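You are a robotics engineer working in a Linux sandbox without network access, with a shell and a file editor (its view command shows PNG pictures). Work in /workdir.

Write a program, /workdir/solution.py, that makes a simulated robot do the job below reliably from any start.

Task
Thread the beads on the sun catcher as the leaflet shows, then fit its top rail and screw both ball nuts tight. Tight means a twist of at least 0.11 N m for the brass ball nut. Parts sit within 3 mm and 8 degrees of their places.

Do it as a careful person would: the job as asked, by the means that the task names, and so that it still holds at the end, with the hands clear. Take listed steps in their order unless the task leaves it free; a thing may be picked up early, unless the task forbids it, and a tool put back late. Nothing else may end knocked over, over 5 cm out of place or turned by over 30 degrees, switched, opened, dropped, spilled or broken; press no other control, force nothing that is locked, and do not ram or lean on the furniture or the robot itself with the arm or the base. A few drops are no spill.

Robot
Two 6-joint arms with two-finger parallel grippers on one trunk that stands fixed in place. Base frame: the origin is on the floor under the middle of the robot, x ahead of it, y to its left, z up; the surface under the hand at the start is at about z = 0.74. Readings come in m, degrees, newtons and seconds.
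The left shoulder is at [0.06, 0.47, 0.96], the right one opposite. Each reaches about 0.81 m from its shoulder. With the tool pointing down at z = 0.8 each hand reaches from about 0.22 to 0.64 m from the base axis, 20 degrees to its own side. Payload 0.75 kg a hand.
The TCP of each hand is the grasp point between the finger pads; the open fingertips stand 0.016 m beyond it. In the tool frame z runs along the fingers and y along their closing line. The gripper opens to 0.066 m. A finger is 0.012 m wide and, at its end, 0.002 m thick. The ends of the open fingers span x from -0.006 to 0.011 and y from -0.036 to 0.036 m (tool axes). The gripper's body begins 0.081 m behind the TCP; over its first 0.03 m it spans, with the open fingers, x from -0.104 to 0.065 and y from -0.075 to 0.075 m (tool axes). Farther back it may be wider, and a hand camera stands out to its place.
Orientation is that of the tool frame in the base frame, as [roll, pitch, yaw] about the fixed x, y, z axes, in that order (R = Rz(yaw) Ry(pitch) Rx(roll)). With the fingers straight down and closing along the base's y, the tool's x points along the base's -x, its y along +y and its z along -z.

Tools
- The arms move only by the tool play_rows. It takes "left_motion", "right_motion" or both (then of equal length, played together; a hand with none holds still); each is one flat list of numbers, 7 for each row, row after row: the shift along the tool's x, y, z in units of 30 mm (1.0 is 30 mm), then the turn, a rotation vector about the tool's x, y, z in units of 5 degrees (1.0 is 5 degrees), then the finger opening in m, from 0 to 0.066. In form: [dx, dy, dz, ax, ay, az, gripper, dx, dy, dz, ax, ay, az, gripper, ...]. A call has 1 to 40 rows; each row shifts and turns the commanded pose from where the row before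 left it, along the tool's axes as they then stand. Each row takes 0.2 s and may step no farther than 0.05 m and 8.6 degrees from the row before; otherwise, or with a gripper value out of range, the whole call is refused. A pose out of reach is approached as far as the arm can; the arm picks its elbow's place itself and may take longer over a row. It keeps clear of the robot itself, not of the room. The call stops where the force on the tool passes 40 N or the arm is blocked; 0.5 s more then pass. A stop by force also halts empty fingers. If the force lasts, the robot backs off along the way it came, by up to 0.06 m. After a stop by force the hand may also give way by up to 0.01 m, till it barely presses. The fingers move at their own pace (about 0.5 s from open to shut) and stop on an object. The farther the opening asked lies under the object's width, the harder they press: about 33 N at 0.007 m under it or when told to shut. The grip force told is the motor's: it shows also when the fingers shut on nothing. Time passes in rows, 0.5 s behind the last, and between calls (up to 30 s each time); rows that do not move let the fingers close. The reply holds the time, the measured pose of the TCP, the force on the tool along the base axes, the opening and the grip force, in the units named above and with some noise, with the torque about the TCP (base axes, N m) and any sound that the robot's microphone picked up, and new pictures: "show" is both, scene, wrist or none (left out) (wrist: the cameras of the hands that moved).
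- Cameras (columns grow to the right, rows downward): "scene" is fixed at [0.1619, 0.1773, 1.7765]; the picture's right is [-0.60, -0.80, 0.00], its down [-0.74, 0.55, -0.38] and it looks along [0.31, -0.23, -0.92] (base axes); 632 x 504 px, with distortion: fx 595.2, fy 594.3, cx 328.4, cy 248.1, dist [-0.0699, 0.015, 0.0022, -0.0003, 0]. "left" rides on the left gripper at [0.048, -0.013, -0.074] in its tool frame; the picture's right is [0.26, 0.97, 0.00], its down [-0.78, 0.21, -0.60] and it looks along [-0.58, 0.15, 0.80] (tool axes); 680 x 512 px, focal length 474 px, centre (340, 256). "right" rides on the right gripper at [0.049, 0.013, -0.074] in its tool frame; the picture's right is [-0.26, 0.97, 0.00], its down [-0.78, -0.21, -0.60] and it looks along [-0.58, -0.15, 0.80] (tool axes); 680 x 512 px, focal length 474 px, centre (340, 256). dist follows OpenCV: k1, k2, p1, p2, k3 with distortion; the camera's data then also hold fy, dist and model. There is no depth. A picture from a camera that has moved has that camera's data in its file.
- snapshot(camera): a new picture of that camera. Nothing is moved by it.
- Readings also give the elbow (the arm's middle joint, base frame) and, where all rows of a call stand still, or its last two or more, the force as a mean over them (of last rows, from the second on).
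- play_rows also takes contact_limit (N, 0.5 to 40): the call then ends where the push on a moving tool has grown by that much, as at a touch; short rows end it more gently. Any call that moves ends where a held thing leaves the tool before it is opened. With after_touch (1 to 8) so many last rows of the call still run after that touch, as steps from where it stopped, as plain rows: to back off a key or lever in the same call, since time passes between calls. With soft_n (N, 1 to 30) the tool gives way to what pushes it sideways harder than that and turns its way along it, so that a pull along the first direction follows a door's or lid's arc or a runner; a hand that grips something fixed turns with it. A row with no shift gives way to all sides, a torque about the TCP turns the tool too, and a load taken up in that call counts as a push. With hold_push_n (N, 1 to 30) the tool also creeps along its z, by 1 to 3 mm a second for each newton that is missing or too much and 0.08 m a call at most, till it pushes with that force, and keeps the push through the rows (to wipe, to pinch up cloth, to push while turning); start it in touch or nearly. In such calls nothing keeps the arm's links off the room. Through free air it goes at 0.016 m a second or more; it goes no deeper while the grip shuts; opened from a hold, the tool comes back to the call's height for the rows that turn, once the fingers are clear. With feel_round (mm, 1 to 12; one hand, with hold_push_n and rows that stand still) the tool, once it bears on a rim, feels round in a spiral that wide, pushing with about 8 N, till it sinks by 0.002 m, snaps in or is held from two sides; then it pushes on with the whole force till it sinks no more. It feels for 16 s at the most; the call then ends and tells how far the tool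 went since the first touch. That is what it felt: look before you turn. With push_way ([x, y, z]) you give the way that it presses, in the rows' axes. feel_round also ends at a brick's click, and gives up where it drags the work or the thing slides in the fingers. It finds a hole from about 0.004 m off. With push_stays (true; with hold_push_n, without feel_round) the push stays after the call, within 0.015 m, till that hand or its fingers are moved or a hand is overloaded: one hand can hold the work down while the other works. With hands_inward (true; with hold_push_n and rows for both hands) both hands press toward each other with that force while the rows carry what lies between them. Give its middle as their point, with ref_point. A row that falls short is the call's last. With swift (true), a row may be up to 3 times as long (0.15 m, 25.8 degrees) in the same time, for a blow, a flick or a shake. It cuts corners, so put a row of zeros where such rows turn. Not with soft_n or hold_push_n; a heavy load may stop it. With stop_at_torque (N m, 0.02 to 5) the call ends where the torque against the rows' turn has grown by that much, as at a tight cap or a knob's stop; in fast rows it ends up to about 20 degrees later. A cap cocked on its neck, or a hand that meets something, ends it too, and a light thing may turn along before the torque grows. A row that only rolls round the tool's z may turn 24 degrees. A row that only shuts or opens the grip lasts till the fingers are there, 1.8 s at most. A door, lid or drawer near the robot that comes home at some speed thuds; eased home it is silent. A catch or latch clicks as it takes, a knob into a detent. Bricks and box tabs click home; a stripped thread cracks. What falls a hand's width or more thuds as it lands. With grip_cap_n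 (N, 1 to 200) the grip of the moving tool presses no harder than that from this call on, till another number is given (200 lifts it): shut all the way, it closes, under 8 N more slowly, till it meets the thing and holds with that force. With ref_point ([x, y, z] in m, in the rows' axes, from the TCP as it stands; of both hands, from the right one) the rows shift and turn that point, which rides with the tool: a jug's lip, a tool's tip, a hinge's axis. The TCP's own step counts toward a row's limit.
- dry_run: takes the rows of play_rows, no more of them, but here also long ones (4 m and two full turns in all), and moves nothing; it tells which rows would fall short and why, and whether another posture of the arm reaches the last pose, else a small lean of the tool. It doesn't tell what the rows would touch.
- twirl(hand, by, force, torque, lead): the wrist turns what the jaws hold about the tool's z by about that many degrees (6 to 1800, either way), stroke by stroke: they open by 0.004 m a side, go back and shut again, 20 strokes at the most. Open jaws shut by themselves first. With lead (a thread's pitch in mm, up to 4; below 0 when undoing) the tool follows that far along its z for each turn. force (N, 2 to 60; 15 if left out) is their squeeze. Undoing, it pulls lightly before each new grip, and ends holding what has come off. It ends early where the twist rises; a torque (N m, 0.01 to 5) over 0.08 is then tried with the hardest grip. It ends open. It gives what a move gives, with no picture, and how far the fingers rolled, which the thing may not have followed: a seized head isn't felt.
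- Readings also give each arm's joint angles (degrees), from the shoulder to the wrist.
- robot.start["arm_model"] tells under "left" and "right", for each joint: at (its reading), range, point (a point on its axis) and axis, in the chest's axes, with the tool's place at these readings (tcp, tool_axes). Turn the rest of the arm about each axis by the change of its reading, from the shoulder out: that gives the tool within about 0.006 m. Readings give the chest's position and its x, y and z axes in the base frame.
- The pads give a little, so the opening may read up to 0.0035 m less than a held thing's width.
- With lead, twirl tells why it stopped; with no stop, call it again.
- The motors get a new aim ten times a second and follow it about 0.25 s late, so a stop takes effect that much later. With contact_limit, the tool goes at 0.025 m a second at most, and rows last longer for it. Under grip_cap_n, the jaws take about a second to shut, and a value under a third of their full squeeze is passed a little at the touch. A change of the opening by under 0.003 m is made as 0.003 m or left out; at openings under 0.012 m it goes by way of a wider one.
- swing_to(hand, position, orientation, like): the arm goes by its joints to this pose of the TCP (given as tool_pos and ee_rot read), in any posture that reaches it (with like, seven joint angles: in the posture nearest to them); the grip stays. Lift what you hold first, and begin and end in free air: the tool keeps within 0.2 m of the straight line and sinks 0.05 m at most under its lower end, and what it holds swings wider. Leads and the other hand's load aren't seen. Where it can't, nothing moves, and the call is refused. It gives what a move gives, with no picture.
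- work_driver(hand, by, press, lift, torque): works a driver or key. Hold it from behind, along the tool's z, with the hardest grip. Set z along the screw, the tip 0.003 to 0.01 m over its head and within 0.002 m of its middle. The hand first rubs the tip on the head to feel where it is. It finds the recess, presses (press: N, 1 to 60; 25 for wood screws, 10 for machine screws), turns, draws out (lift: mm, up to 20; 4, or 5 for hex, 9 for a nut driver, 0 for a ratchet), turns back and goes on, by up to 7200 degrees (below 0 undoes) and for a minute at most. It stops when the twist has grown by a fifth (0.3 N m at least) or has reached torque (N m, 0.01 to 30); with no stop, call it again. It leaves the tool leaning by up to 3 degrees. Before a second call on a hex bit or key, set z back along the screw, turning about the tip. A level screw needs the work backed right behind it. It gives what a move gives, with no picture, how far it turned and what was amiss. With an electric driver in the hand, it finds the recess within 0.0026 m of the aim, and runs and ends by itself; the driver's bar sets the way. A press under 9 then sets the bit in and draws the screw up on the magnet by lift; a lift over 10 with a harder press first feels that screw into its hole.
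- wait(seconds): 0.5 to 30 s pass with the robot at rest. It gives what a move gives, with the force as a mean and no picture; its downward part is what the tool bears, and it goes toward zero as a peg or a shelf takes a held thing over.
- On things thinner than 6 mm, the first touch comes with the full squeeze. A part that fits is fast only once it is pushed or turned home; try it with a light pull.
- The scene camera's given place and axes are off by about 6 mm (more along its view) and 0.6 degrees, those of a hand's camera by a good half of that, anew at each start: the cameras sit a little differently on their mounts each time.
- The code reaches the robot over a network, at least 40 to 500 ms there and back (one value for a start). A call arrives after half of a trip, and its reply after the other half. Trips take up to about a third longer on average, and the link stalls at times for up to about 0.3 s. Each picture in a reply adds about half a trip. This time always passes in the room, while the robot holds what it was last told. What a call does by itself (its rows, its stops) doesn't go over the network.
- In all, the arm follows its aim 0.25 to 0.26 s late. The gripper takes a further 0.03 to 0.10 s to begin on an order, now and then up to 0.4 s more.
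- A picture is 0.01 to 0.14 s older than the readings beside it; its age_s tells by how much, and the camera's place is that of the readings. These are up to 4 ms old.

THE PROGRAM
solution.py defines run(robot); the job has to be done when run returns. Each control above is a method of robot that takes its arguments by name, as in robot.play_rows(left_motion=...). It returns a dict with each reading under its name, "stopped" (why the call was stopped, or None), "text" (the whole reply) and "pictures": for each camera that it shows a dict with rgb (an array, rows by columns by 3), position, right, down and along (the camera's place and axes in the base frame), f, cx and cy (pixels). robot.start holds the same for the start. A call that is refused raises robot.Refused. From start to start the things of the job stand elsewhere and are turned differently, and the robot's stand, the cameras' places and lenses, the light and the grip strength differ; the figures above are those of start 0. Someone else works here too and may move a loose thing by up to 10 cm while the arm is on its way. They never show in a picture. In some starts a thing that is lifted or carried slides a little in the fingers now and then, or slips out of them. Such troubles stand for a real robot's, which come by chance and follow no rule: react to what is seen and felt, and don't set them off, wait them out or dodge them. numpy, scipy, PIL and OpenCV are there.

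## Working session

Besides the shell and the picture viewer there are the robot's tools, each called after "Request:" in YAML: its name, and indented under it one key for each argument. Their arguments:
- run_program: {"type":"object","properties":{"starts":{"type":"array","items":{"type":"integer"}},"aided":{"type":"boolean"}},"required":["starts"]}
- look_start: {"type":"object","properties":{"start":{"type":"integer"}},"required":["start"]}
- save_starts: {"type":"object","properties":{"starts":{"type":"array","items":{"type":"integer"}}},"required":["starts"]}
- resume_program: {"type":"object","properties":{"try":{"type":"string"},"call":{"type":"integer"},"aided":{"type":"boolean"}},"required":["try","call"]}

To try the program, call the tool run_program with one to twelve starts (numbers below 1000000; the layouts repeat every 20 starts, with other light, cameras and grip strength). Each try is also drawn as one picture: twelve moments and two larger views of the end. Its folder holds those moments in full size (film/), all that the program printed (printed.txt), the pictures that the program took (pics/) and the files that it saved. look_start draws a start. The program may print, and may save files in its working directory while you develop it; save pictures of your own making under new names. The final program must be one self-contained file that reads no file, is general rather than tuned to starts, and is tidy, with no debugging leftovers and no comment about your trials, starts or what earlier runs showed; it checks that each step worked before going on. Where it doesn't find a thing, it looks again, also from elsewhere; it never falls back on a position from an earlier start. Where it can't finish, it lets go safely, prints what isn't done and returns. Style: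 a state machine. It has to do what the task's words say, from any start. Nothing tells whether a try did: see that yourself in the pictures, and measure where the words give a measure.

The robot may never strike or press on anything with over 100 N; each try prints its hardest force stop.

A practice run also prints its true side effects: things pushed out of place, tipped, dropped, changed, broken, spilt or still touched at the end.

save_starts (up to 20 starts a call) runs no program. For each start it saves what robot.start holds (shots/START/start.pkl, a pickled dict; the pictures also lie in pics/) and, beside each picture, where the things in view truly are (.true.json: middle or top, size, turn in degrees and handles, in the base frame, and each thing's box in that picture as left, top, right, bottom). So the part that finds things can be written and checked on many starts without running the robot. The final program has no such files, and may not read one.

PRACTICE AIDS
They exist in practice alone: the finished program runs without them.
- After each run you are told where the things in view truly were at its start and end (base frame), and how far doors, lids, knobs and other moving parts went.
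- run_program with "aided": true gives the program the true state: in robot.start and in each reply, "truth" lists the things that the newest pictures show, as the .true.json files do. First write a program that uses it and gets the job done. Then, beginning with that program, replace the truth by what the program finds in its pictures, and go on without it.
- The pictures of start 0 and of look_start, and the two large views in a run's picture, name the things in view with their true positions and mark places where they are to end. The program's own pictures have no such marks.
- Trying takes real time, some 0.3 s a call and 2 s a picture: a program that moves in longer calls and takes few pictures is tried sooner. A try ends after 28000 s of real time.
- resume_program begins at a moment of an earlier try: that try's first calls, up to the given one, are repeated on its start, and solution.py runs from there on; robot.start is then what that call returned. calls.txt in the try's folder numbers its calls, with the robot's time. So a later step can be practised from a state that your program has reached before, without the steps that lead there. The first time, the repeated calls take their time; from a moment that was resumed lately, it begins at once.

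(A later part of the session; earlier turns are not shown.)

Request:
run_program:
  starts: [72,73,74,75,77,80,81,83,86,91,96,99]
  aided: false

```text
start 72: the program ran to its end; ended at 1883 s after 959 calls; force stops 0; side effects: none; picture: runs/041_start72/film.png
truly, at the start (base frame, m): sun catcher frame middle [0.532, -0.022, 0.812], turned -99.0 degrees; big blue round bead middle [0.415, 0.113, 0.75], turned 86.0 degrees; big green bicone bead middle [0.383, 0.218, 0.755], turned 56.0 degrees; big yellow round bead middle [0.436, -0.297, 0.755], turned 180.0 degrees; big red barrel bead middle [0.383, -0.319, 0.755], turned 99.0 degrees; big purple bicone bead middle [0.438, 0.196, 0.755], turned -86.0 degrees; big green bicone bead middle [0.333, -0.342, 0.75], turned -92.0 degrees; big yellow round bead middle [0.481, 0.334, 0.755], turned -86.0 degrees; big orange round bead middle [0.499, -0.315, 0.755], turned -159.0 degrees; big blue round bead middle [0.513, 0.125, 0.75], turned 176.0 degrees; big red barrel bead middle [0.493, -0.165, 0.75], turned 37.0 degrees; big blue round bead middle [0.482, 0.266, 0.755], turned -86.0 degrees; big green bicone bead middle [0.39, 0.307, 0.755], turned 87.0 degrees; big yellow round bead middle [0.491, 0.196, 0.755], turned -86.0 degrees; big red barrel bead middle [0.426, 0.348, 0.755], turned -87.0 degrees; big purple bicone bead middle [0.497, -0.42, 0.755], turned 150.0 degrees
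truly, at the end (base frame, m): sun catcher frame middle [0.307, -0.076, 0.812], turned -92.0 degrees; big blue round bead middle [0.308, -0.035, 0.772], turned -76.0 degrees; big green bicone bead middle [0.308, -0.036, 0.792], turned -105.0 degrees; big yellow round bead middle [0.307, -0.076, 0.792], turned 155.0 degrees; big red barrel bead middle [0.308, -0.035, 0.832], turned -167.0 degrees; big purple bicone bead middle [0.308, -0.036, 0.852], turned 88.0 degrees; big green bicone bead middle [0.306, -0.115, 0.792], turned -106.0 degrees; big yellow round bead middle [0.306, -0.115, 0.812], turned -1.0 degrees; big orange round bead middle [0.306, -0.076, 0.812], turned -160.0 degrees; big blue round bead middle [0.307, -0.076, 0.832], turned 110.0 degrees; big red barrel bead middle [0.307, -0.076, 0.852], turned 80.0 degrees; big blue round bead middle [0.306, -0.115, 0.772], turned -16.0 degrees; big green bicone bead middle [0.307, -0.076, 0.772], turned 180.0 degrees; big yellow round bead middle [0.308, -0.035, 0.812], turned -75.0 degrees; big red barrel bead middle [0.306, -0.115, 0.832], turned 78.0 degrees; big purple bicone bead middle [0.306, -0.115, 0.852], turned 64.0 degrees
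Setback: the blue bead isn't where it was.
The nut at 88 mm took a twist of 0.21 N m.
The nut at -88 mm took a twist of 0.23 N m.
The sun catcher is assembled.

start 73: the program ran to its end; ended at 1728 s after 930 calls; force stops 0; side effects: none; picture: runs/041_start73/film.png
truly, at the start (base frame, m): sun catcher frame middle [0.475, 0.005, 0.812], turned -87.0 degrees; big blue round bead middle [0.392, 0.12, 0.75], turned 17.0 degrees; big green bicone bead middle [0.349, 0.26, 0.755], turned -87.0 degrees; big yellow round bead middle [0.438, -0.323, 0.755], turned 106.0 degrees; big red barrel bead middle [0.36, -0.163, 0.75], turned -23.0 degrees; big purple bicone bead middle [0.328, 0.128, 0.75], turned 166.0 degrees; big green bicone bead middle [0.416, -0.404, 0.755], turned -121.0 degrees; big yellow round bead middle [0.357, 0.378, 0.75], turned 158.0 degrees; big orange round bead middle [0.396, -0.226, 0.755], turned 32.0 degrees; big blue round bead middle [0.421, 0.201, 0.755], turned -178.0 degrees; big red barrel bead middle [0.445, -0.154, 0.75], turned 149.0 degrees; big blue round bead middle [0.467, 0.248, 0.755], turned -90.0 degrees; big green bicone bead middle [0.52, 0.38, 0.75], turned -93.0 degrees; big yellow round bead middle [0.377, 0.188, 0.755], turned 98.0 degrees; big red barrel bead middle [0.349, 0.324, 0.755], turned 157.0 degrees; big purple bicone bead middle [0.317, -0.282, 0.755], turned -14.0 degrees
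truly, at the end (base frame, m): sun catcher frame middle [0.346, -0.037, 0.812], turned -36.0 degrees; big blue round bead middle [0.346, -0.036, 0.832], turned 111.0 degrees; big green bicone bead middle [0.378, -0.061, 0.792], turned 69.0 degrees; big yellow round bead middle [0.314, -0.013, 0.812], turned 57.0 degrees; big red barrel bead middle [0.314, -0.013, 0.832], turned 35.0 degrees; big purple bicone bead middle [0.378, -0.061, 0.852], turned -71.0 degrees; big green bicone bead middle [0.346, -0.037, 0.772], turned -72.0 degrees; big yellow round bead middle [0.345, -0.037, 0.792], turned 55.0 degrees; big orange round bead middle [0.345, -0.037, 0.812], turned -39.0 degrees; big blue round bead middle [0.378, -0.06, 0.772], turned 29.0 degrees; big red barrel bead middle [0.378, -0.061, 0.832], turned 170.0 degrees; big blue round bead middle [0.313, -0.013, 0.772], turned -159.0 degrees; big green bicone bead middle [0.313, -0.013, 0.792], turned 83.0 degrees; big yellow round bead middle [0.378, -0.061, 0.812], turned -69.0 degrees; big red barrel bead middle [0.346, -0.037, 0.852], turned -25.0 degrees; big purple bicone bead middle [0.314, -0.014, 0.852], turned -41.0 degrees
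The nut at -88 mm took a twist of 0.20 N m.
The nut at 88 mm took a twist of 0.22 N m.
The sun catcher is assembled.

start 74: the program ran to its end; ended at 1956 s after 961 calls; force stops 0; side effects: none; picture: runs/041_start74/film.png
truly, at the start (base frame, m): sun catcher frame middle [0.392, -0.055, 0.812], turned 32.0 degrees; big blue round bead middle [0.4, 0.147, 0.755], turned 15.0 degrees; big green bicone bead middle [0.353, 0.144, 0.755], turned -74.0 degrees; big yellow round bead middle [0.437, -0.251, 0.755], turned -25.0 degrees; big red barrel bead middle [0.358, -0.311, 0.755], turned -4.0 degrees; big purple bicone bead middle [0.351, 0.099, 0.755], turned -132.0 degrees; big green bicone bead middle [0.287, -0.473, 0.75], turned -100.0 degrees; big yellow round bead middle [0.37, 0.246, 0.755], turned -84.0 degrees; big orange round bead middle [0.409, -0.351, 0.755], turned -81.0 degrees; big blue round bead middle [0.368, 0.196, 0.755], turned -88.0 degrees; big red barrel bead middle [0.429, -0.289, 0.755], turned 5.0 degrees; big blue round bead middle [0.463, 0.192, 0.755], turned -88.0 degrees; big green bicone bead middle [0.395, 0.33, 0.75], turned 137.0 degrees; big yellow round bead middle [0.457, 0.155, 0.755], turned -1.0 degrees; big purple bicone bead middle [0.337, -0.378, 0.755], turned 32.0 degrees; top rail middle [0.493, -0.35, 0.75], turned -90.0 degrees
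truly, at the end (base frame, m): sun catcher frame middle [0.346, -0.067, 0.812], turned -35.0 degrees; big blue round bead middle [0.345, -0.068, 0.832], turned -103.0 degrees; big green bicone bead middle [0.378, -0.089, 0.792], turned 24.0 degrees; big yellow round bead middle [0.345, -0.067, 0.792], turned -166.0 degrees; big red barrel bead middle [0.378, -0.089, 0.832], turned 96.0 degrees; big purple bicone bead middle [0.378, -0.089, 0.852], turned -166.0 degrees; big green bicone bead middle [0.313, -0.045, 0.792], turned 20.0 degrees; big yellow round bead middle [0.313, -0.045, 0.812], turned 128.0 degrees; big orange round bead middle [0.345, -0.067, 0.812], turned -2.0 degrees; big blue round bead middle [0.313, -0.045, 0.772], turned 130.0 degrees; big red barrel bead middle [0.313, -0.045, 0.832], turned 16.0 degrees; big blue round bead middle [0.378, -0.09, 0.772], turned 107.0 degrees; big green bicone bead middle [0.346, -0.067, 0.772], turned -2.0 degrees; big yellow round bead middle [0.378, -0.089, 0.812], turned -151.0 degrees; big red barrel bead middle [0.346, -0.068, 0.852], turned 143.0 degrees; big purple bicone bead middle [0.313, -0.045, 0.852], turned 143.0 degrees
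Setback: the right arm stopped: stopped in row 7 (right hand): the held thing left the tool; the commanded pose is now the measured one.
The nut at -88 mm took a twist of 0.20 N m.
The nut at 88 mm took a twist of 0.21 N m.
The sun catcher is assembled.

start 75: the program ran to its end; ended at 2174 s after 952 calls; force stops 0; side effects: none; picture: runs/041_start75/film.png
truly, at the start (base frame, m): sun catcher frame middle [0.53, -0.107, 0.812], turned -19.0 degrees; big blue round bead middle [0.472, 0.198, 0.755], turned 154.0 degrees; big green bicone bead middle [0.436, 0.072, 0.75], turned -170.0 degrees; big yellow round bead middle [0.542, -0.27, 0.755], turned 3.0 degrees; big red barrel bead middle [0.441, -0.334, 0.755], turned -90.0 degrees; big purple bicone bead middle [0.476, 0.139, 0.755], turned 165.0 degrees; big green bicone bead middle [0.377, -0.404, 0.75], turned 154.0 degrees; big yellow round bead middle [0.586, 0.292, 0.755], turned 142.0 degrees; big orange round bead middle [0.546, -0.32, 0.755], turned -126.0 degrees; big blue round bead middle [0.422, 0.161, 0.75], turned 119.0 degrees; big red barrel bead middle [0.49, -0.254, 0.755], turned 22.0 degrees; big blue round bead middle [0.567, 0.198, 0.755], turned -90.0 degrees; big green bicone bead middle [0.587, 0.247, 0.755], turned 178.0 degrees; big yellow round bead middle [0.571, 0.127, 0.755], turned -90.0 degrees; big red barrel bead middle [0.502, 0.284, 0.755], turned 138.0 degrees; big purple bicone bead middle [0.377, -0.458, 0.75], turned 106.0 degrees
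truly, at the end (base frame, m): sun catcher frame middle [0.353, -0.098, 0.812], turned -85.0 degrees; big blue round bead middle [0.35, -0.058, 0.772], turned 46.0 degrees; big green bicone bead middle [0.351, -0.058, 0.792], turned -76.0 degrees; big yellow round bead middle [0.353, -0.098, 0.792], turned 62.0 degrees; big red barrel bead middle [0.35, -0.058, 0.832], turned -137.0 degrees; big purple bicone bead middle [0.356, -0.137, 0.852], turned -112.0 degrees; big green bicone bead middle [0.354, -0.098, 0.772], turned 144.0 degrees; big yellow round bead middle [0.356, -0.137, 0.812], turned -115.0 degrees; big orange round bead middle [0.354, -0.098, 0.812], turned 149.0 degrees; big blue round bead middle [0.356, -0.137, 0.772], turned -109.0 degrees; big red barrel bead middle [0.356, -0.137, 0.832], turned -48.0 degrees; big blue round bead middle [0.354, -0.098, 0.832], turned -162.0 degrees; big green bicone bead middle [0.356, -0.137, 0.792], turned 137.0 degrees; big yellow round bead middle [0.351, -0.058, 0.812], turned -118.0 degrees; big red barrel bead middle [0.354, -0.098, 0.852], turned 0.0 degrees; big purple bicone bead middle [0.35, -0.058, 0.852], turned 78.0 degrees
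The nut at -88 mm took a twist of 0.21 N m.
The nut at 88 mm took a twist of 0.20 N m.
The sun catcher is assembled.

start 77: the program ran to its end; ended at 1931 s after 962 calls; force stops 0; side effects: none; picture: runs/041_start77/film.png
truly, at the start (base frame, m): sun catcher frame middle [0.397, -0.087, 0.812], turned 32.0 degrees; big blue round bead middle [0.404, 0.212, 0.755], turned 0.0 degrees; big green bicone bead middle [0.478, 0.165, 0.755], turned 0.0 degrees; big yellow round bead middle [0.34, -0.279, 0.755], turned -90.0 degrees; big red barrel bead middle [0.433, -0.25, 0.755], turned -51.0 degrees; big purple bicone bead middle [0.374, 0.076, 0.75], turned -138.0 degrees; big green bicone bead middle [0.397, -0.45, 0.755], turned 87.0 degrees; big yellow round bead middle [0.32, 0.225, 0.755], turned -89.0 degrees; big orange round bead middle [0.447, -0.297, 0.755], turned -84.0 degrees; big blue round bead middle [0.449, 0.217, 0.755], turned 40.0 degrees; big red barrel bead middle [0.322, -0.206, 0.75], turned -62.0 degrees; big blue round bead middle [0.321, 0.1, 0.75], turned 20.0 degrees; big green bicone bead middle [0.329, 0.199, 0.755], turned -177.0 degrees; big yellow round bead middle [0.421, 0.089, 0.75], turned -24.0 degrees; big red barrel bead middle [0.498, 0.329, 0.75], turned 121.0 degrees; big purple bicone bead middle [0.386, -0.395, 0.755], turned -177.0 degrees
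truly, at the end (base frame, m): sun catcher frame middle [0.344, -0.066, 0.812], turned -35.0 degrees; big blue round bead middle [0.311, -0.043, 0.772], turned -150.0 degrees; big green bicone bead middle [0.377, -0.089, 0.792], turned -134.0 degrees; big yellow round bead middle [0.344, -0.065, 0.792], turned -140.0 degrees; big red barrel bead middle [0.377, -0.089, 0.832], turned 3.0 degrees; big purple bicone bead middle [0.376, -0.089, 0.852], turned -23.0 degrees; big green bicone bead middle [0.344, -0.065, 0.772], turned -16.0 degrees; big yellow round bead middle [0.311, -0.043, 0.812], turned 98.0 degrees; big orange round bead middle [0.344, -0.065, 0.812], turned -78.0 degrees; big blue round bead middle [0.376, -0.089, 0.772], turned -112.0 degrees; big red barrel bead middle [0.344, -0.065, 0.852], turned 0.0 degrees; big blue round bead middle [0.344, -0.065, 0.832], turned -160.0 degrees; big green bicone bead middle [0.311, -0.043, 0.792], turned 41.0 degrees; big yellow round bead middle [0.376, -0.088, 0.812], turned 42.0 degrees; big red barrel bead middle [0.311, -0.043, 0.832], turned 152.0 degrees; big purple bicone bead middle [0.311, -0.043, 0.852], turned 158.0 degrees
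Setback: the green bead isn't where it was.
The nut at -88 mm took a twist of 0.21 N m.
The nut at 88 mm took a twist of 0.20 N m.
The sun catcher is assembled.

start 80: the program ran to its end; ended at 2037 s after 948 calls; force stops 0; side effects: none; picture: runs/041_start80/film.png
truly, at the start (base frame, m): sun catcher frame middle [0.582, -0.07, 0.812], turned -94.0 degrees; big blue round bead middle [0.572, 0.186, 0.755], turned 157.0 degrees; big green bicone bead middle [0.449, 0.019, 0.75], turned -25.0 degrees; big yellow round bead middle [0.455, -0.215, 0.75], turned 106.0 degrees; big red barrel bead middle [0.544, -0.284, 0.755], turned 140.0 degrees; big purple bicone bead middle [0.421, 0.113, 0.75], turned -84.0 degrees; big green bicone bead middle [0.416, -0.409, 0.755], turned -36.0 degrees; big yellow round bead middle [0.416, 0.268, 0.75], turned -57.0 degrees; big orange round bead middle [0.522, -0.349, 0.755], turned -44.0 degrees; big blue round bead middle [0.52, 0.137, 0.755], turned 141.0 degrees; big red barrel bead middle [0.544, -0.206, 0.75], turned -89.0 degrees; big blue round bead middle [0.47, 0.156, 0.755], turned 36.0 degrees; big green bicone bead middle [0.456, 0.328, 0.75], turned 50.0 degrees; big yellow round bead middle [0.54, 0.073, 0.75], turned 1.0 degrees; big red barrel bead middle [0.488, 0.28, 0.755], turned -90.0 degrees; big purple bicone bead middle [0.473, -0.442, 0.755], turned -26.0 degrees
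truly, at the end (base frame, m): sun catcher frame middle [0.352, -0.088, 0.812], turned -92.0 degrees; big blue round bead middle [0.354, -0.049, 0.772], turned 106.0 degrees; big green bicone bead middle [0.354, -0.048, 0.792], turned 65.0 degrees; big yellow round bead middle [0.354, -0.048, 0.812], turned -12.0 degrees; big red barrel bead middle [0.351, -0.128, 0.832], turned -166.0 degrees; big purple bicone bead middle [0.351, -0.128, 0.852], turned -20.0 degrees; big green bicone bead middle [0.351, -0.128, 0.792], turned -41.0 degrees; big yellow round bead middle [0.352, -0.088, 0.792], turned 112.0 degrees; big orange round bead middle [0.352, -0.088, 0.812], turned -22.0 degrees; big blue round bead middle [0.351, -0.128, 0.772], turned 19.0 degrees; big red barrel bead middle [0.352, -0.088, 0.852], turned -32.0 degrees; big blue round bead middle [0.352, -0.088, 0.832], turned -17.0 degrees; big green bicone bead middle [0.353, -0.089, 0.772], turned -179.0 degrees; big yellow round bead middle [0.351, -0.128, 0.812], turned 1.0 degrees; big red barrel bead middle [0.354, -0.048, 0.832], turned 147.0 degrees; big purple bicone bead middle [0.354, -0.048, 0.852], turned -123.0 degrees
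The nut at -88 mm took a twist of 0.21 N m.
The nut at 88 mm took a twist of 0.21 N m.
The sun catcher is assembled.

start 81: the program ran to its end; ended at 2069 s after 1051 calls; force stops 0; side effects: none; picture: runs/041_start81/film.png
truly, at the start (base frame, m): sun catcher frame middle [0.51, -0.047, 0.812], turned -126.0 degrees; big blue round bead middle [0.489, 0.264, 0.755], turned -5.0 degrees; big green bicone bead middle [0.509, 0.121, 0.75], turned 53.0 degrees; big yellow round bead middle [0.388, -0.168, 0.75], turned -111.0 degrees; big red barrel bead middle [0.391, -0.284, 0.755], turned -90.0 degrees; big purple bicone bead middle [0.47, 0.204, 0.755], turned -86.0 degrees; big green bicone bead middle [0.396, -0.357, 0.755], turned 167.0 degrees; big yellow round bead middle [0.491, 0.376, 0.75], turned 14.0 degrees; big orange round bead middle [0.44, -0.286, 0.755], turned -90.0 degrees; big blue round bead middle [0.434, 0.25, 0.755], turned -123.0 degrees; big red barrel bead middle [0.437, -0.243, 0.755], turned 119.0 degrees; big blue round bead middle [0.519, 0.207, 0.755], turned -65.0 degrees; big green bicone bead middle [0.365, 0.259, 0.75], turned 172.0 degrees; big yellow round bead middle [0.398, 0.105, 0.75], turned 108.0 degrees; big red barrel bead middle [0.362, 0.318, 0.75], turned -104.0 degrees; big purple bicone bead middle [0.336, -0.207, 0.75], turned 155.0 degrees
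truly, at the end (base frame, m): sun catcher frame middle [0.382, -0.055, 0.812], turned 141.0 degrees; big blue round bead middle [0.351, -0.03, 0.772], turned 127.0 degrees; big green bicone bead middle [0.351, -0.031, 0.792], turned -104.0 degrees; big yellow round bead middle [0.413, -0.08, 0.812], turned 113.0 degrees; big red barrel bead middle [0.413, -0.08, 0.832], turned -173.0 degrees; big purple bicone bead middle [0.413, -0.08, 0.852], turned 107.0 degrees; big green bicone bead middle [0.413, -0.08, 0.792], turned 96.0 degrees; big yellow round bead middle [0.382, -0.056, 0.792], turned -162.0 degrees; big orange round bead middle [0.382, -0.056, 0.812], turned 34.0 degrees; big blue round bead middle [0.413, -0.08, 0.772], turned 13.0 degrees; big red barrel bead middle [0.351, -0.031, 0.832], turned -98.0 degrees; big blue round bead middle [0.381, -0.056, 0.832], turned 158.0 degrees; big green bicone bead middle [0.382, -0.056, 0.772], turned -95.0 degrees; big yellow round bead middle [0.351, -0.031, 0.812], turned 144.0 degrees; big red barrel bead middle [0.381, -0.056, 0.852], turned -9.0 degrees; big purple bicone bead middle [0.351, -0.03, 0.852], turned -44.0 degrees
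Setback: no red part is to be seen.
The nut at 88 mm took a twist of 0.24 N m.
The nut at -88 mm took a twist of 0.22 N m.
The sun catcher is assembled.

start 83: the program ran to its end; ended at 1683 s after 906 calls; force stops 0; side effects: none; picture: runs/041_start83/film.png
truly, at the start (base frame, m): sun catcher frame middle [0.411, -0.082, 0.812], turned -142.0 degrees; big blue round bead middle [0.416, 0.2, 0.755], turned -90.0 degrees; big green bicone bead middle [0.368, 0.143, 0.755], turned -111.0 degrees; big yellow round bead middle [0.34, -0.279, 0.755], turned -90.0 degrees; big red barrel bead middle [0.356, -0.36, 0.755], turned -76.0 degrees; big purple bicone bead middle [0.363, 0.071, 0.75], turned -60.0 degrees; big green bicone bead middle [0.365, -0.44, 0.755], turned -80.0 degrees; big yellow round bead middle [0.394, 0.291, 0.755], turned 4.0 degrees; big orange round bead middle [0.371, -0.212, 0.75], turned 53.0 degrees; big blue round bead middle [0.371, 0.204, 0.755], turned -90.0 degrees; big red barrel bead middle [0.411, -0.262, 0.755], turned 156.0 degrees; big blue round bead middle [0.472, 0.213, 0.755], turned 23.0 degrees; big green bicone bead middle [0.312, 0.136, 0.75], turned 56.0 degrees; big yellow round bead middle [0.458, 0.128, 0.755], turned -169.0 degrees; big red barrel bead middle [0.466, 0.329, 0.75], turned 35.0 degrees; big purple bicone bead middle [0.447, -0.443, 0.755], turned 101.0 degrees
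truly, at the end (base frame, m): sun catcher frame middle [0.268, -0.083, 0.812], turned -88.0 degrees; big blue round bead middle [0.266, -0.043, 0.772], turned 150.0 degrees; big green bicone bead middle [0.269, -0.123, 0.792], turned 6.0 degrees; big yellow round bead middle [0.27, -0.123, 0.812], turned -65.0 degrees; big red barrel bead middle [0.27, -0.123, 0.832], turned -39.0 degrees; big purple bicone bead middle [0.267, -0.044, 0.852], turned 35.0 degrees; big green bicone bead middle [0.268, -0.083, 0.772], turned -125.0 degrees; big yellow round bead middle [0.268, -0.084, 0.792], turned -108.0 degrees; big orange round bead middle [0.268, -0.083, 0.812], turned -5.0 degrees; big blue round bead middle [0.27, -0.123, 0.772], turned 40.0 degrees; big red barrel bead middle [0.266, -0.044, 0.832], turned -141.0 degrees; big blue round bead middle [0.268, -0.083, 0.832], turned 165.0 degrees; big green bicone bead middle [0.266, -0.044, 0.792], turned 159.0 degrees; big yellow round bead middle [0.266, -0.044, 0.812], turned -8.0 degrees; big red barrel bead middle [0.267, -0.083, 0.852], turned -86.0 degrees; big purple bicone bead middle [0.27, -0.123, 0.852], turned -124.0 degrees
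The nut at 88 mm took a twist of 0.23 N m.
The nut at -88 mm took a twist of 0.22 N m.
The sun catcher is assembled.

start 86: the program ran to its end; ended at 1880 s after 1030 calls; force stops 0; side effects: none; picture: runs/041_start86/film.png
truly, at the start (base frame, m): sun catcher frame middle [0.456, -0.01, 0.812], turned 16.0 degrees; big blue round bead middle [0.458, 0.253, 0.755], turned 122.0 degrees; big green bicone bead middle [0.543, 0.119, 0.75], turned -158.0 degrees; big yellow round bead middle [0.463, -0.21, 0.755], turned 21.0 degrees; big red barrel bead middle [0.515, -0.281, 0.755], turned -161.0 degrees; big purple bicone bead middle [0.421, 0.183, 0.75], turned 67.0 degrees; big green bicone bead middle [0.55, -0.358, 0.755], turned 129.0 degrees; big yellow round bead middle [0.575, 0.215, 0.755], turned -63.0 degrees; big orange round bead middle [0.421, -0.162, 0.75], turned 4.0 degrees; big blue round bead middle [0.474, 0.185, 0.755], turned -163.0 degrees; big red barrel bead middle [0.431, -0.289, 0.755], turned -79.0 degrees; big blue round bead middle [0.479, 0.122, 0.75], turned -35.0 degrees; big green bicone bead middle [0.434, 0.381, 0.75], turned 66.0 degrees; big yellow round bead middle [0.53, 0.205, 0.755], turned -124.0 degrees; big red barrel bead middle [0.552, 0.381, 0.75], turned -141.0 degrees; big purple bicone bead middle [0.396, -0.438, 0.75], turned 86.0 degrees
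truly, at the end (base frame, m): sun catcher frame middle [0.398, -0.061, 0.812], turned -43.0 degrees; big blue round bead middle [0.369, -0.034, 0.772], turned -78.0 degrees; big green bicone bead middle [0.427, -0.088, 0.792], turned -107.0 degrees; big yellow round bead middle [0.397, -0.061, 0.792], turned 15.0 degrees; big red barrel bead middle [0.427, -0.088, 0.832], turned 165.0 degrees; big purple bicone bead middle [0.427, -0.088, 0.852], turned 30.0 degrees; big green bicone bead middle [0.369, -0.034, 0.792], turned 130.0 degrees; big yellow round bead middle [0.427, -0.088, 0.812], turned -124.0 degrees; big orange round bead middle [0.398, -0.061, 0.812], turned 21.0 degrees; big blue round bead middle [0.426, -0.088, 0.772], turned 94.0 degrees; big red barrel bead middle [0.369, -0.034, 0.832], turned -166.0 degrees; big blue round bead middle [0.398, -0.061, 0.832], turned 28.0 degrees; big green bicone bead middle [0.398, -0.061, 0.772], turned -106.0 degrees; big yellow round bead middle [0.368, -0.034, 0.812], turned -170.0 degrees; big red barrel bead middle [0.398, -0.061, 0.852], turned -77.0 degrees; big purple bicone bead middle [0.368, -0.034, 0.852], turned -15.0 degrees
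The nut at -88 mm took a twist of 0.24 N m.
The nut at 88 mm took a twist of 0.21 N m.
The sun catcher is assembled.

start 91: the program ran to its end; ended at 3146 s after 1460 calls; force stops 0; side effects: none; picture: runs/041_start91/film.png
truly, at the start (base frame, m): sun catcher frame middle [0.491, -0.043, 0.812], turned 2.0 degrees; big blue round bead middle [0.555, 0.195, 0.755], turned -92.0 degrees; big green bicone bead middle [0.5, 0.07, 0.75], turned 75.0 degrees; big yellow round bead middle [0.538, -0.334, 0.755], turned 80.0 degrees; big red barrel bead middle [0.48, -0.299, 0.755], turned -178.0 degrees; big purple bicone bead middle [0.544, 0.126, 0.755], turned 164.0 degrees; big green bicone bead middle [0.379, -0.293, 0.75], turned -112.0 degrees; big yellow round bead middle [0.628, 0.078, 0.75], turned -110.0 degrees; big orange round bead middle [0.531, -0.277, 0.755], turned 34.0 degrees; big blue round bead middle [0.513, 0.217, 0.755], turned -94.0 degrees; big red barrel bead middle [0.542, -0.208, 0.75], turned 178.0 degrees; big blue round bead middle [0.567, 0.074, 0.75], turned 164.0 degrees; big green bicone bead middle [0.352, 0.299, 0.75], turned -83.0 degrees; big yellow round bead middle [0.448, 0.045, 0.75], turned -95.0 degrees; big red barrel bead middle [0.454, 0.331, 0.75], turned -176.0 degrees; big purple bicone bead middle [0.454, -0.444, 0.755], turned 49.0 degrees
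truly, at the end (base frame, m): sun catcher frame middle [0.409, -0.081, 0.812], turned -43.0 degrees; big blue round bead middle [0.438, -0.107, 0.772], turned -71.0 degrees; big green bicone bead middle [0.438, -0.107, 0.792], turned 109.0 degrees; big yellow round bead middle [0.409, -0.081, 0.792], turned 83.0 degrees; big red barrel bead middle [0.439, -0.108, 0.832], turned 122.0 degrees; big purple bicone bead middle [0.439, -0.108, 0.852], turned 167.0 degrees; big green bicone bead middle [0.38, -0.054, 0.792], turned -163.0 degrees; big yellow round bead middle [0.38, -0.054, 0.812], turned 107.0 degrees; big orange round bead middle [0.409, -0.081, 0.812], turned 39.0 degrees; big blue round bead middle [0.38, -0.054, 0.772], turned 170.0 degrees; big red barrel bead middle [0.409, -0.081, 0.852], turned -165.0 degrees; big blue round bead middle [0.409, -0.081, 0.832], turned 167.0 degrees; big green bicone bead middle [0.409, -0.08, 0.772], turned 29.0 degrees; big yellow round bead middle [0.438, -0.107, 0.812], turned -99.0 degrees; big red barrel bead middle [0.38, -0.054, 0.832], turned 54.0 degrees; big purple bicone bead middle [0.38, -0.054, 0.852], turned -73.0 degrees
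Setback: the left arm stopped: out of reach.
Setback: the left arm stopped: stopped in row 7 (left hand): the held thing left the tool; the commanded pose is now the measured one.
Setback: the purple bead isn't to be seen in the fingers.
Setback: the nut has turned in the fingers.
Setback: the nut has turned in the fingers.
The nut at -88 mm took a twist of 0.18 N m.
The nut at 88 mm took a twist of 0.21 N m.
The sun catcher is assembled.

start 96: the program ran to its end; ended at 1961 s after 1042 calls; force stops 0; side effects: none; picture: runs/041_start96/film.png
truly, at the start (base frame, m): sun catcher frame middle [0.484, -0.152, 0.812], turned -15.0 degrees; big blue round bead middle [0.5, 0.01, 0.75], turned -53.0 degrees; big green bicone bead middle [0.421, 0.101, 0.75], turned -114.0 degrees; big yellow round bead middle [0.47, -0.26, 0.75], turned 16.0 degrees; big red barrel bead middle [0.529, -0.338, 0.755], turned -4.0 degrees; big purple bicone bead middle [0.565, 0.16, 0.755], turned 64.0 degrees; big green bicone bead middle [0.41, -0.391, 0.755], turned 51.0 degrees; big yellow round bead middle [0.624, 0.276, 0.75], turned -177.0 degrees; big orange round bead middle [0.565, -0.259, 0.75], turned -156.0 degrees; big blue round bead middle [0.57, 0.091, 0.755], turned 133.0 degrees; big red barrel bead middle [0.478, -0.393, 0.755], turned 24.0 degrees; big blue round bead middle [0.426, 0.003, 0.75], turned 26.0 degrees; big green bicone bead middle [0.412, 0.257, 0.75], turned -28.0 degrees; big yellow round bead middle [0.475, 0.107, 0.755], turned 8.0 degrees; big red barrel bead middle [0.577, 0.225, 0.755], turned 77.0 degrees; big purple bicone bead middle [0.442, -0.521, 0.755], turned 20.0 degrees
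truly, at the end (base frame, m): sun catcher frame middle [0.353, -0.108, 0.812], turned -86.0 degrees; big blue round bead middle [0.353, -0.108, 0.832], turned 95.0 degrees; big green bicone bead middle [0.355, -0.147, 0.792], turned 163.0 degrees; big yellow round bead middle [0.353, -0.108, 0.792], turned 16.0 degrees; big red barrel bead middle [0.355, -0.148, 0.832], turned 6.0 degrees; big purple bicone bead middle [0.355, -0.147, 0.852], turned -52.0 degrees; big green bicone bead middle [0.353, -0.108, 0.772], turned 37.0 degrees; big yellow round bead middle [0.351, -0.067, 0.812], turned 119.0 degrees; big orange round bead middle [0.353, -0.108, 0.812], turned -158.0 degrees; big blue round bead middle [0.351, -0.068, 0.772], turned 67.0 degrees; big red barrel bead middle [0.351, -0.067, 0.832], turned -16.0 degrees; big blue round bead middle [0.355, -0.148, 0.772], turned 41.0 degrees; big green bicone bead middle [0.35, -0.068, 0.792], turned 147.0 degrees; big yellow round bead middle [0.355, -0.148, 0.812], turned 42.0 degrees; big red barrel bead middle [0.353, -0.108, 0.852], turned -13.0 degrees; big purple bicone bead middle [0.351, -0.067, 0.852], turned 65.0 degrees
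Setback: the blue bead isn't where it was.
The nut at -88 mm took a twist of 0.22 N m.
The nut at 88 mm took a twist of 0.23 N m.
The sun catcher is assembled.

start 99: the program ran to its end; ended at 1792 s after 948 calls; force stops 0; side effects: none; picture: runs/041_start99/film.png
truly, at the start (base frame, m): sun catcher frame middle [0.38, -0.134, 0.812], turned -103.0 degrees; big blue round bead middle [0.475, 0.011, 0.75], turned -55.0 degrees; big green bicone bead middle [0.369, 0.076, 0.755], turned -90.0 degrees; big yellow round bead middle [0.427, -0.33, 0.755], turned -24.0 degrees; big red barrel bead middle [0.341, -0.39, 0.755], turned -92.0 degrees; big purple bicone bead middle [0.322, 0.104, 0.751], turned -5.0 degrees; big green bicone bead middle [0.331, -0.436, 0.755], turned -179.0 degrees; big yellow round bead middle [0.323, 0.279, 0.75], turned 85.0 degrees; big orange round bead middle [0.33, -0.341, 0.755], turned 122.0 degrees; big blue round bead middle [0.404, 0.165, 0.755], turned 121.0 degrees; big red barrel bead middle [0.394, -0.409, 0.755], turned 101.0 degrees; big blue round bead middle [0.467, 0.148, 0.755], turned -90.0 degrees; big green bicone bead middle [0.314, 0.179, 0.75], turned -137.0 degrees; big yellow round bead middle [0.448, 0.062, 0.755], turned -61.0 degrees; big red barrel bead middle [0.457, 0.203, 0.755], turned -123.0 degrees; big purple bicone bead middle [0.378, -0.494, 0.755], turned -79.0 degrees
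truly, at the end (base frame, m): sun catcher frame middle [0.27, -0.09, 0.812], turned -90.0 degrees; big blue round bead middle [0.27, -0.05, 0.772], turned -152.0 degrees; top rail middle [0.27, -0.09, 0.87], turned -91.0 degrees; brass ball nut middle [0.27, -0.178, 0.888], turned -4.0 degrees; cream felt tray middle [0.418, -0.409, 0.746], turned -92.0 degrees; white felt tray middle [0.419, 0.151, 0.746], turned -90.0 degrees
Setback: the purple bead has turned in the fingers.
Setback: the nut isn't where it was.
The nut at 88 mm took a twist of 0.21 N m.
The nut at -88 mm took a twist of 0.23 N m.
The sun catcher is assembled.
```

View /workdir/runs/041_start99/film.png

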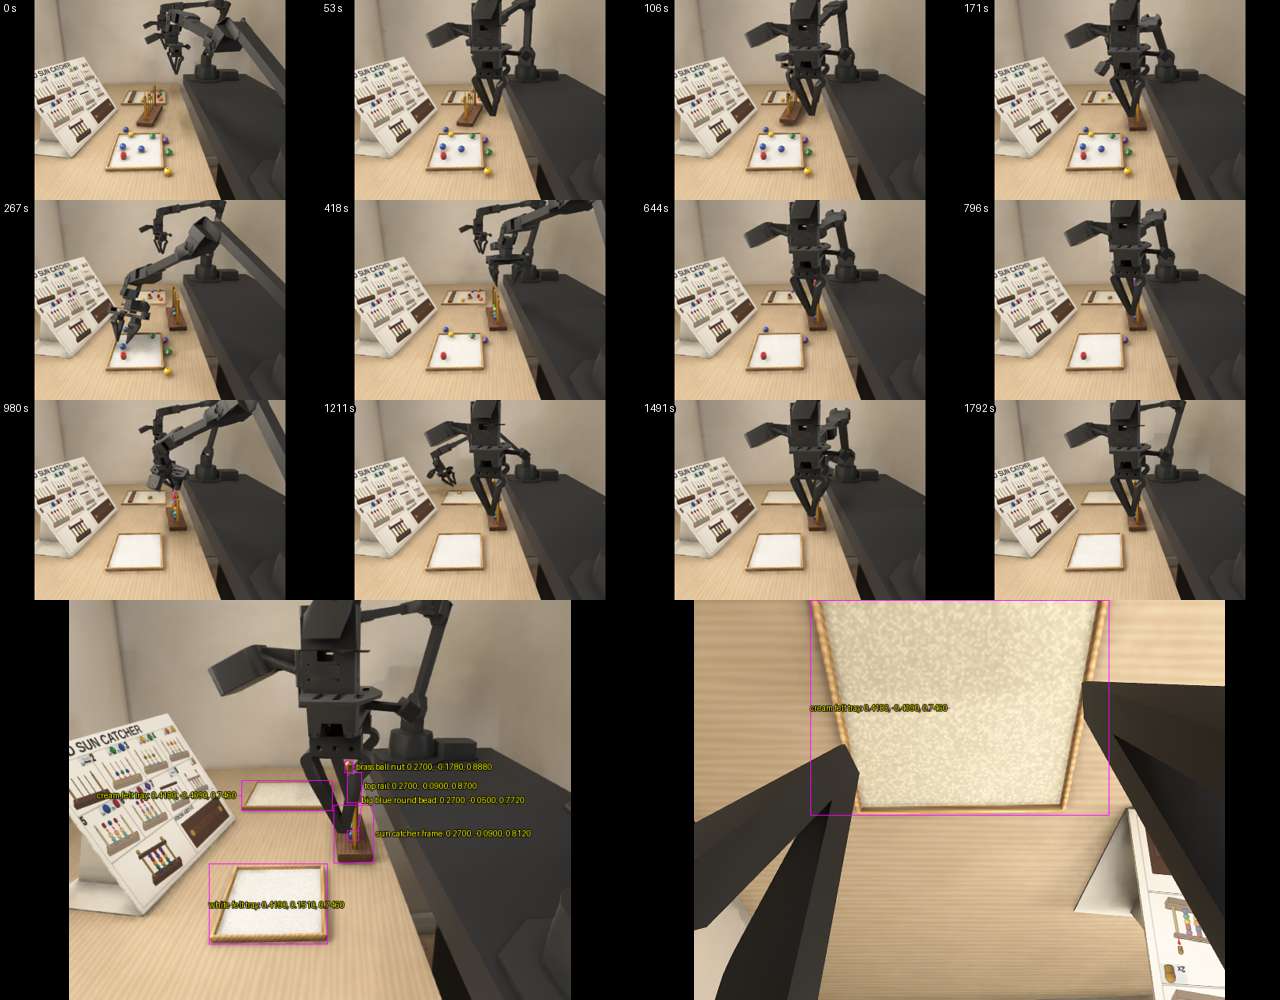

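```bash
cd /workdir && ls runs/041_start99 runs/041_start99/film && cat > tmp/last2.py <<'EOF'
import glob, os, sys, cv2, numpy as np
runs = sorted(glob.glob('runs/' + sys.argv[1]))
a, b = int(sys.argv[2]), int(sys.argv[3])
tiles = []
for r in runs[a:b]:
    ps = sorted(glob.glob(r + '/pics/*_right.png'), key=lambda p: int(os.path.basename(p).split('_')[0]))
    im = cv2.imread(ps[-1])[::-1, ::-1].copy()
    cv2.putText(im, r.split('_')[-1] + ' ' + os.path.basename(ps[-1]), (5, 25), 0, 0.8, (0, 0, 255), 2)
    tiles.append(im)
cv2.imwrite(sys.argv[4], np.vstack([np.hstack(tiles[i:i + 3]) for i in range(0, len(tiles), 3)]))
EOF
python tmp/last2.py '041*' 0 6 tmp/l1.png && python tmp/last2.py '041*' 6 12 tmp/l2.png; for r in runs/041_*; do echo $r; tail -3 $r/printed.txt | tr '\n' ' '; echo; done
```

```text
runs/041_start99:
calls.txt
film
film.png
pics
printed.txt
solution.py

runs/041_start99/film:
00_0s.png
01_53s.png
02_106s.png
03_171s.png
04_267s.png
05_418s.png
06_644s.png
07_796s.png
08_980s.png
09_1211s.png
10_1491s.png
11_1792s.png
runs/041_start72
The nut at 88 mm took a twist of 0.21 N m. The nut at -88 mm took a twist of 0.23 N m. The sun catcher is assembled. 
runs/041_start73
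The nut at -88 mm took a twist of 0.20 N m. The nut at 88 mm took a twist of 0.22 N m. The sun catcher is assembled. 
runs/041_start74
The nut at -88 mm took a twist of 0.20 N m. The nut at 88 mm took a twist of 0.21 N m. The sun catcher is assembled. 
runs/041_start75
The nut at -88 mm took a twist of 0.21 N m. The nut at 88 mm took a twist of 0.20 N m. The sun catcher is assembled. 
runs/041_start77
The nut at -88 mm took a twist of 0.21 N m. The nut at 88 mm took a twist of 0.20 N m. The sun catcher is assembled. 
runs/041_start80
The nut at -88 mm took a twist of 0.21 N m. The nut at 88 mm took a twist of 0.21 N m. The sun catcher is assembled. 
runs/041_start81
The nut at 88 mm took a twist of 0.24 N m. The nut at -88 mm took a twist of 0.22 N m. The sun catcher is assembled. 
runs/041_start83
The nut at 88 mm took a twist of 0.23 N m. The nut at -88 mm took a twist of 0.22 N m. The sun catcher is assembled. 
runs/041_start86
The nut at -88 mm took a twist of 0.24 N m. The nut at 88 mm took a twist of 0.21 N m. The sun catcher is assembled. 
runs/041_start91
The nut at -88 mm took a twist of 0.18 N m. The nut at 88 mm took a twist of 0.21 N m. The sun catcher is assembled. 
runs/041_start96
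The nut at -88 mm took a twist of 0.22 N m. The nut at 88 mm took a twist of 0.23 N m. The sun catcher is assembled. 
runs/041_start99
The nut at 88 mm took a twist of 0.21 N m. The nut at -88 mm took a twist of 0.23 N m. The sun catcher is assembled. 
```

View /workdir/tmp/l1.png

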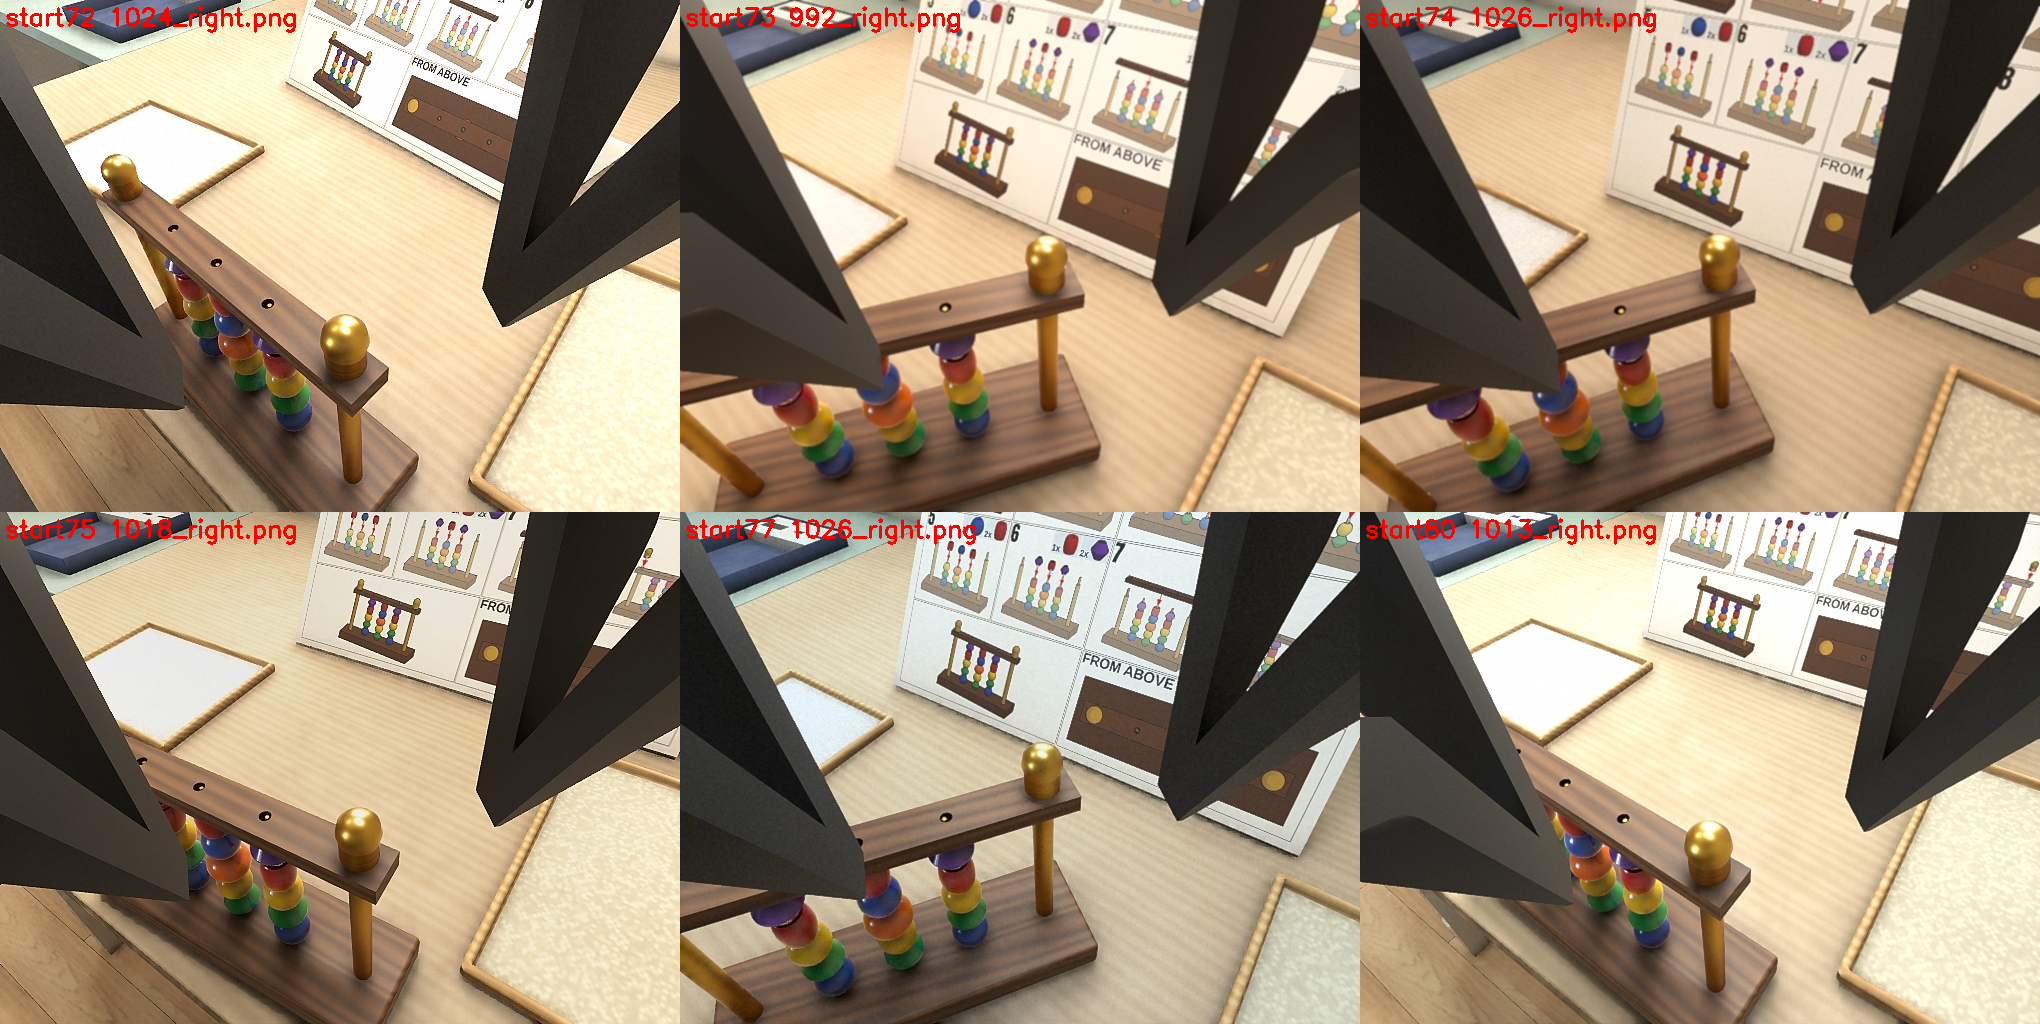

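View /workdir/tmp/l2.png

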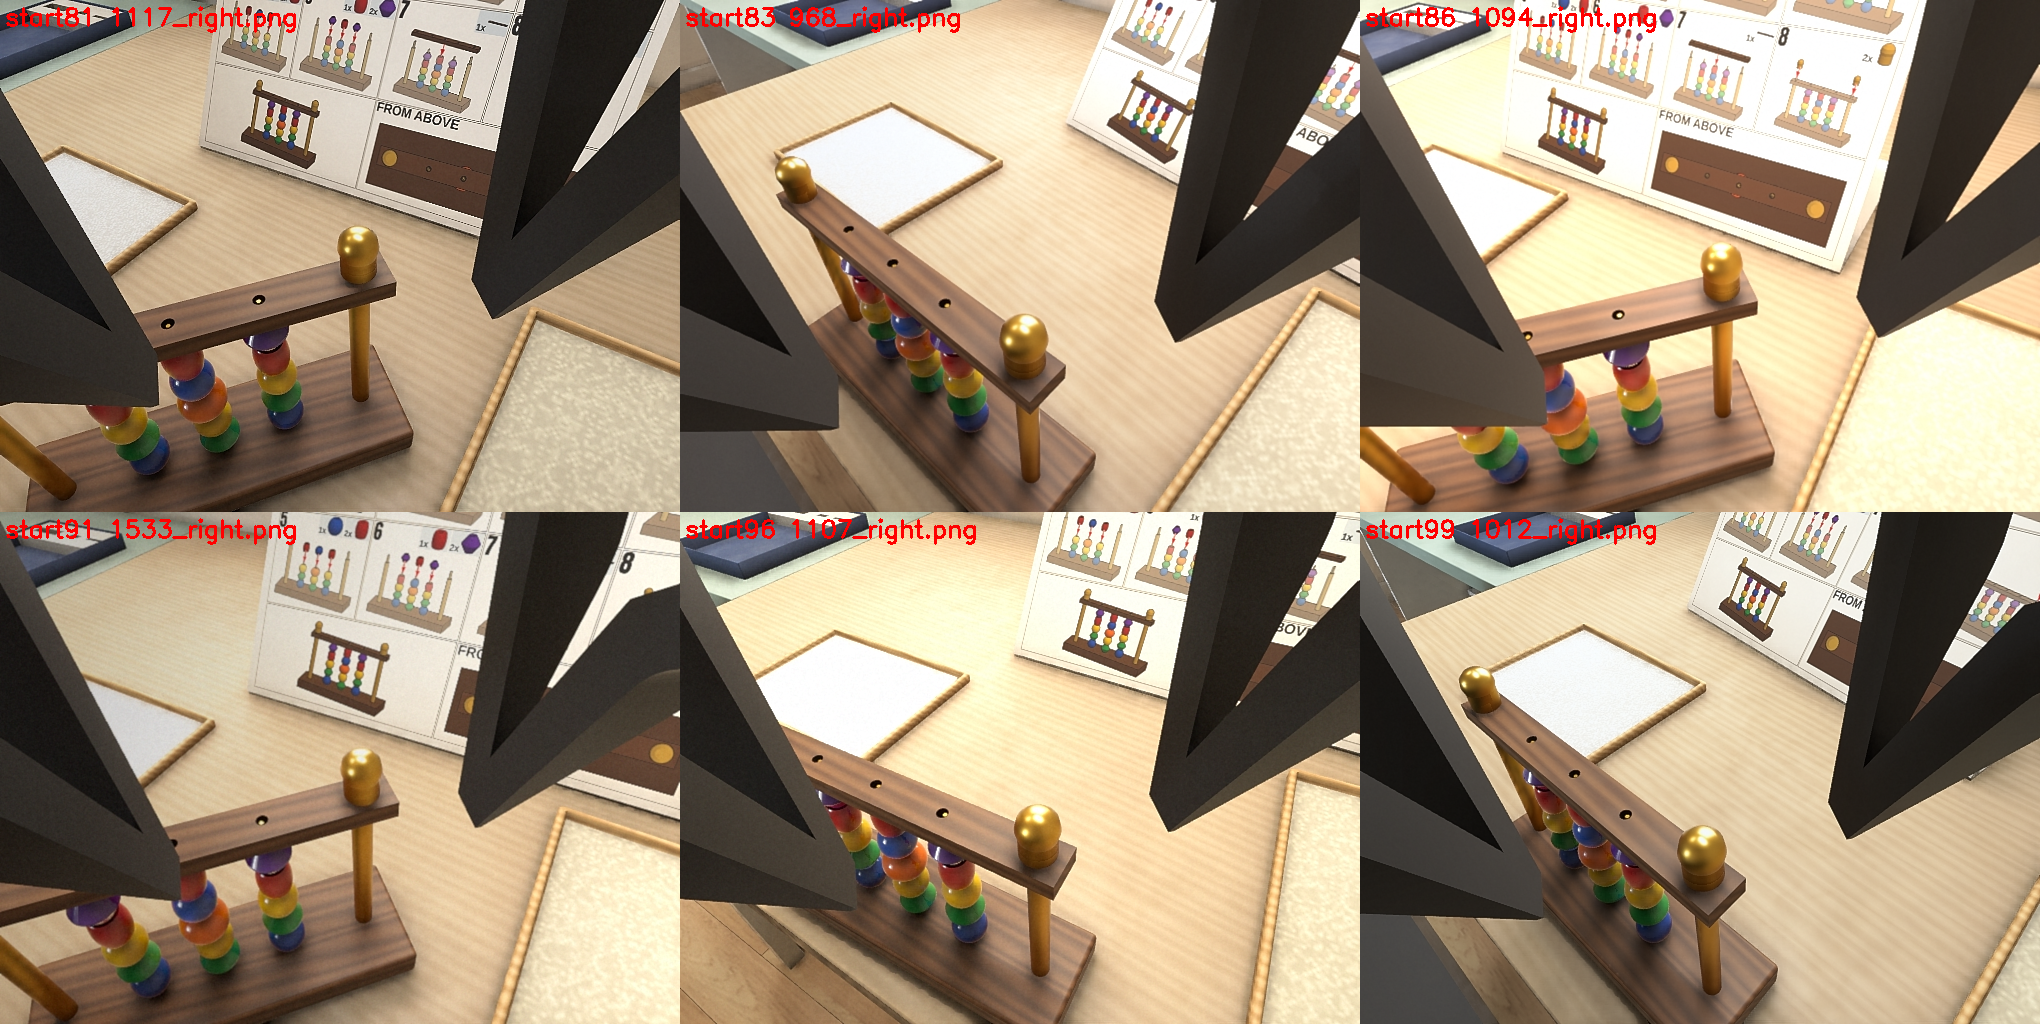

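```bash
cd /workdir && cat > tmp/ends.py <<'EOF'
import glob, cv2, numpy as np
runs = sorted(glob.glob('runs/041*'))
tiles = []
for r in runs:
    im = cv2.imread(r + '/film.png')[600:1000, 60:640]
    im = cv2.resize(im[60:330, 130:580], None, fx=1.55, fy=1.55, interpolation=cv2.INTER_CUBIC)
    cv2.putText(im, r.split('_')[-1], (5, 25), 0, 0.8, (0, 0, 255), 2)
    tiles.append(im)
for k in (0, 1):
    t = tiles[6 * k:6 * k + 6]
    cv2.imwrite(f'tmp/e{k}.png', np.vstack([np.hstack(t[i:i + 3]) for i in (0, 3)]))
EOF
python tmp/ends.py; cmp solution.py runs/041_start99/solution.py && echo same
```

```text
same
```

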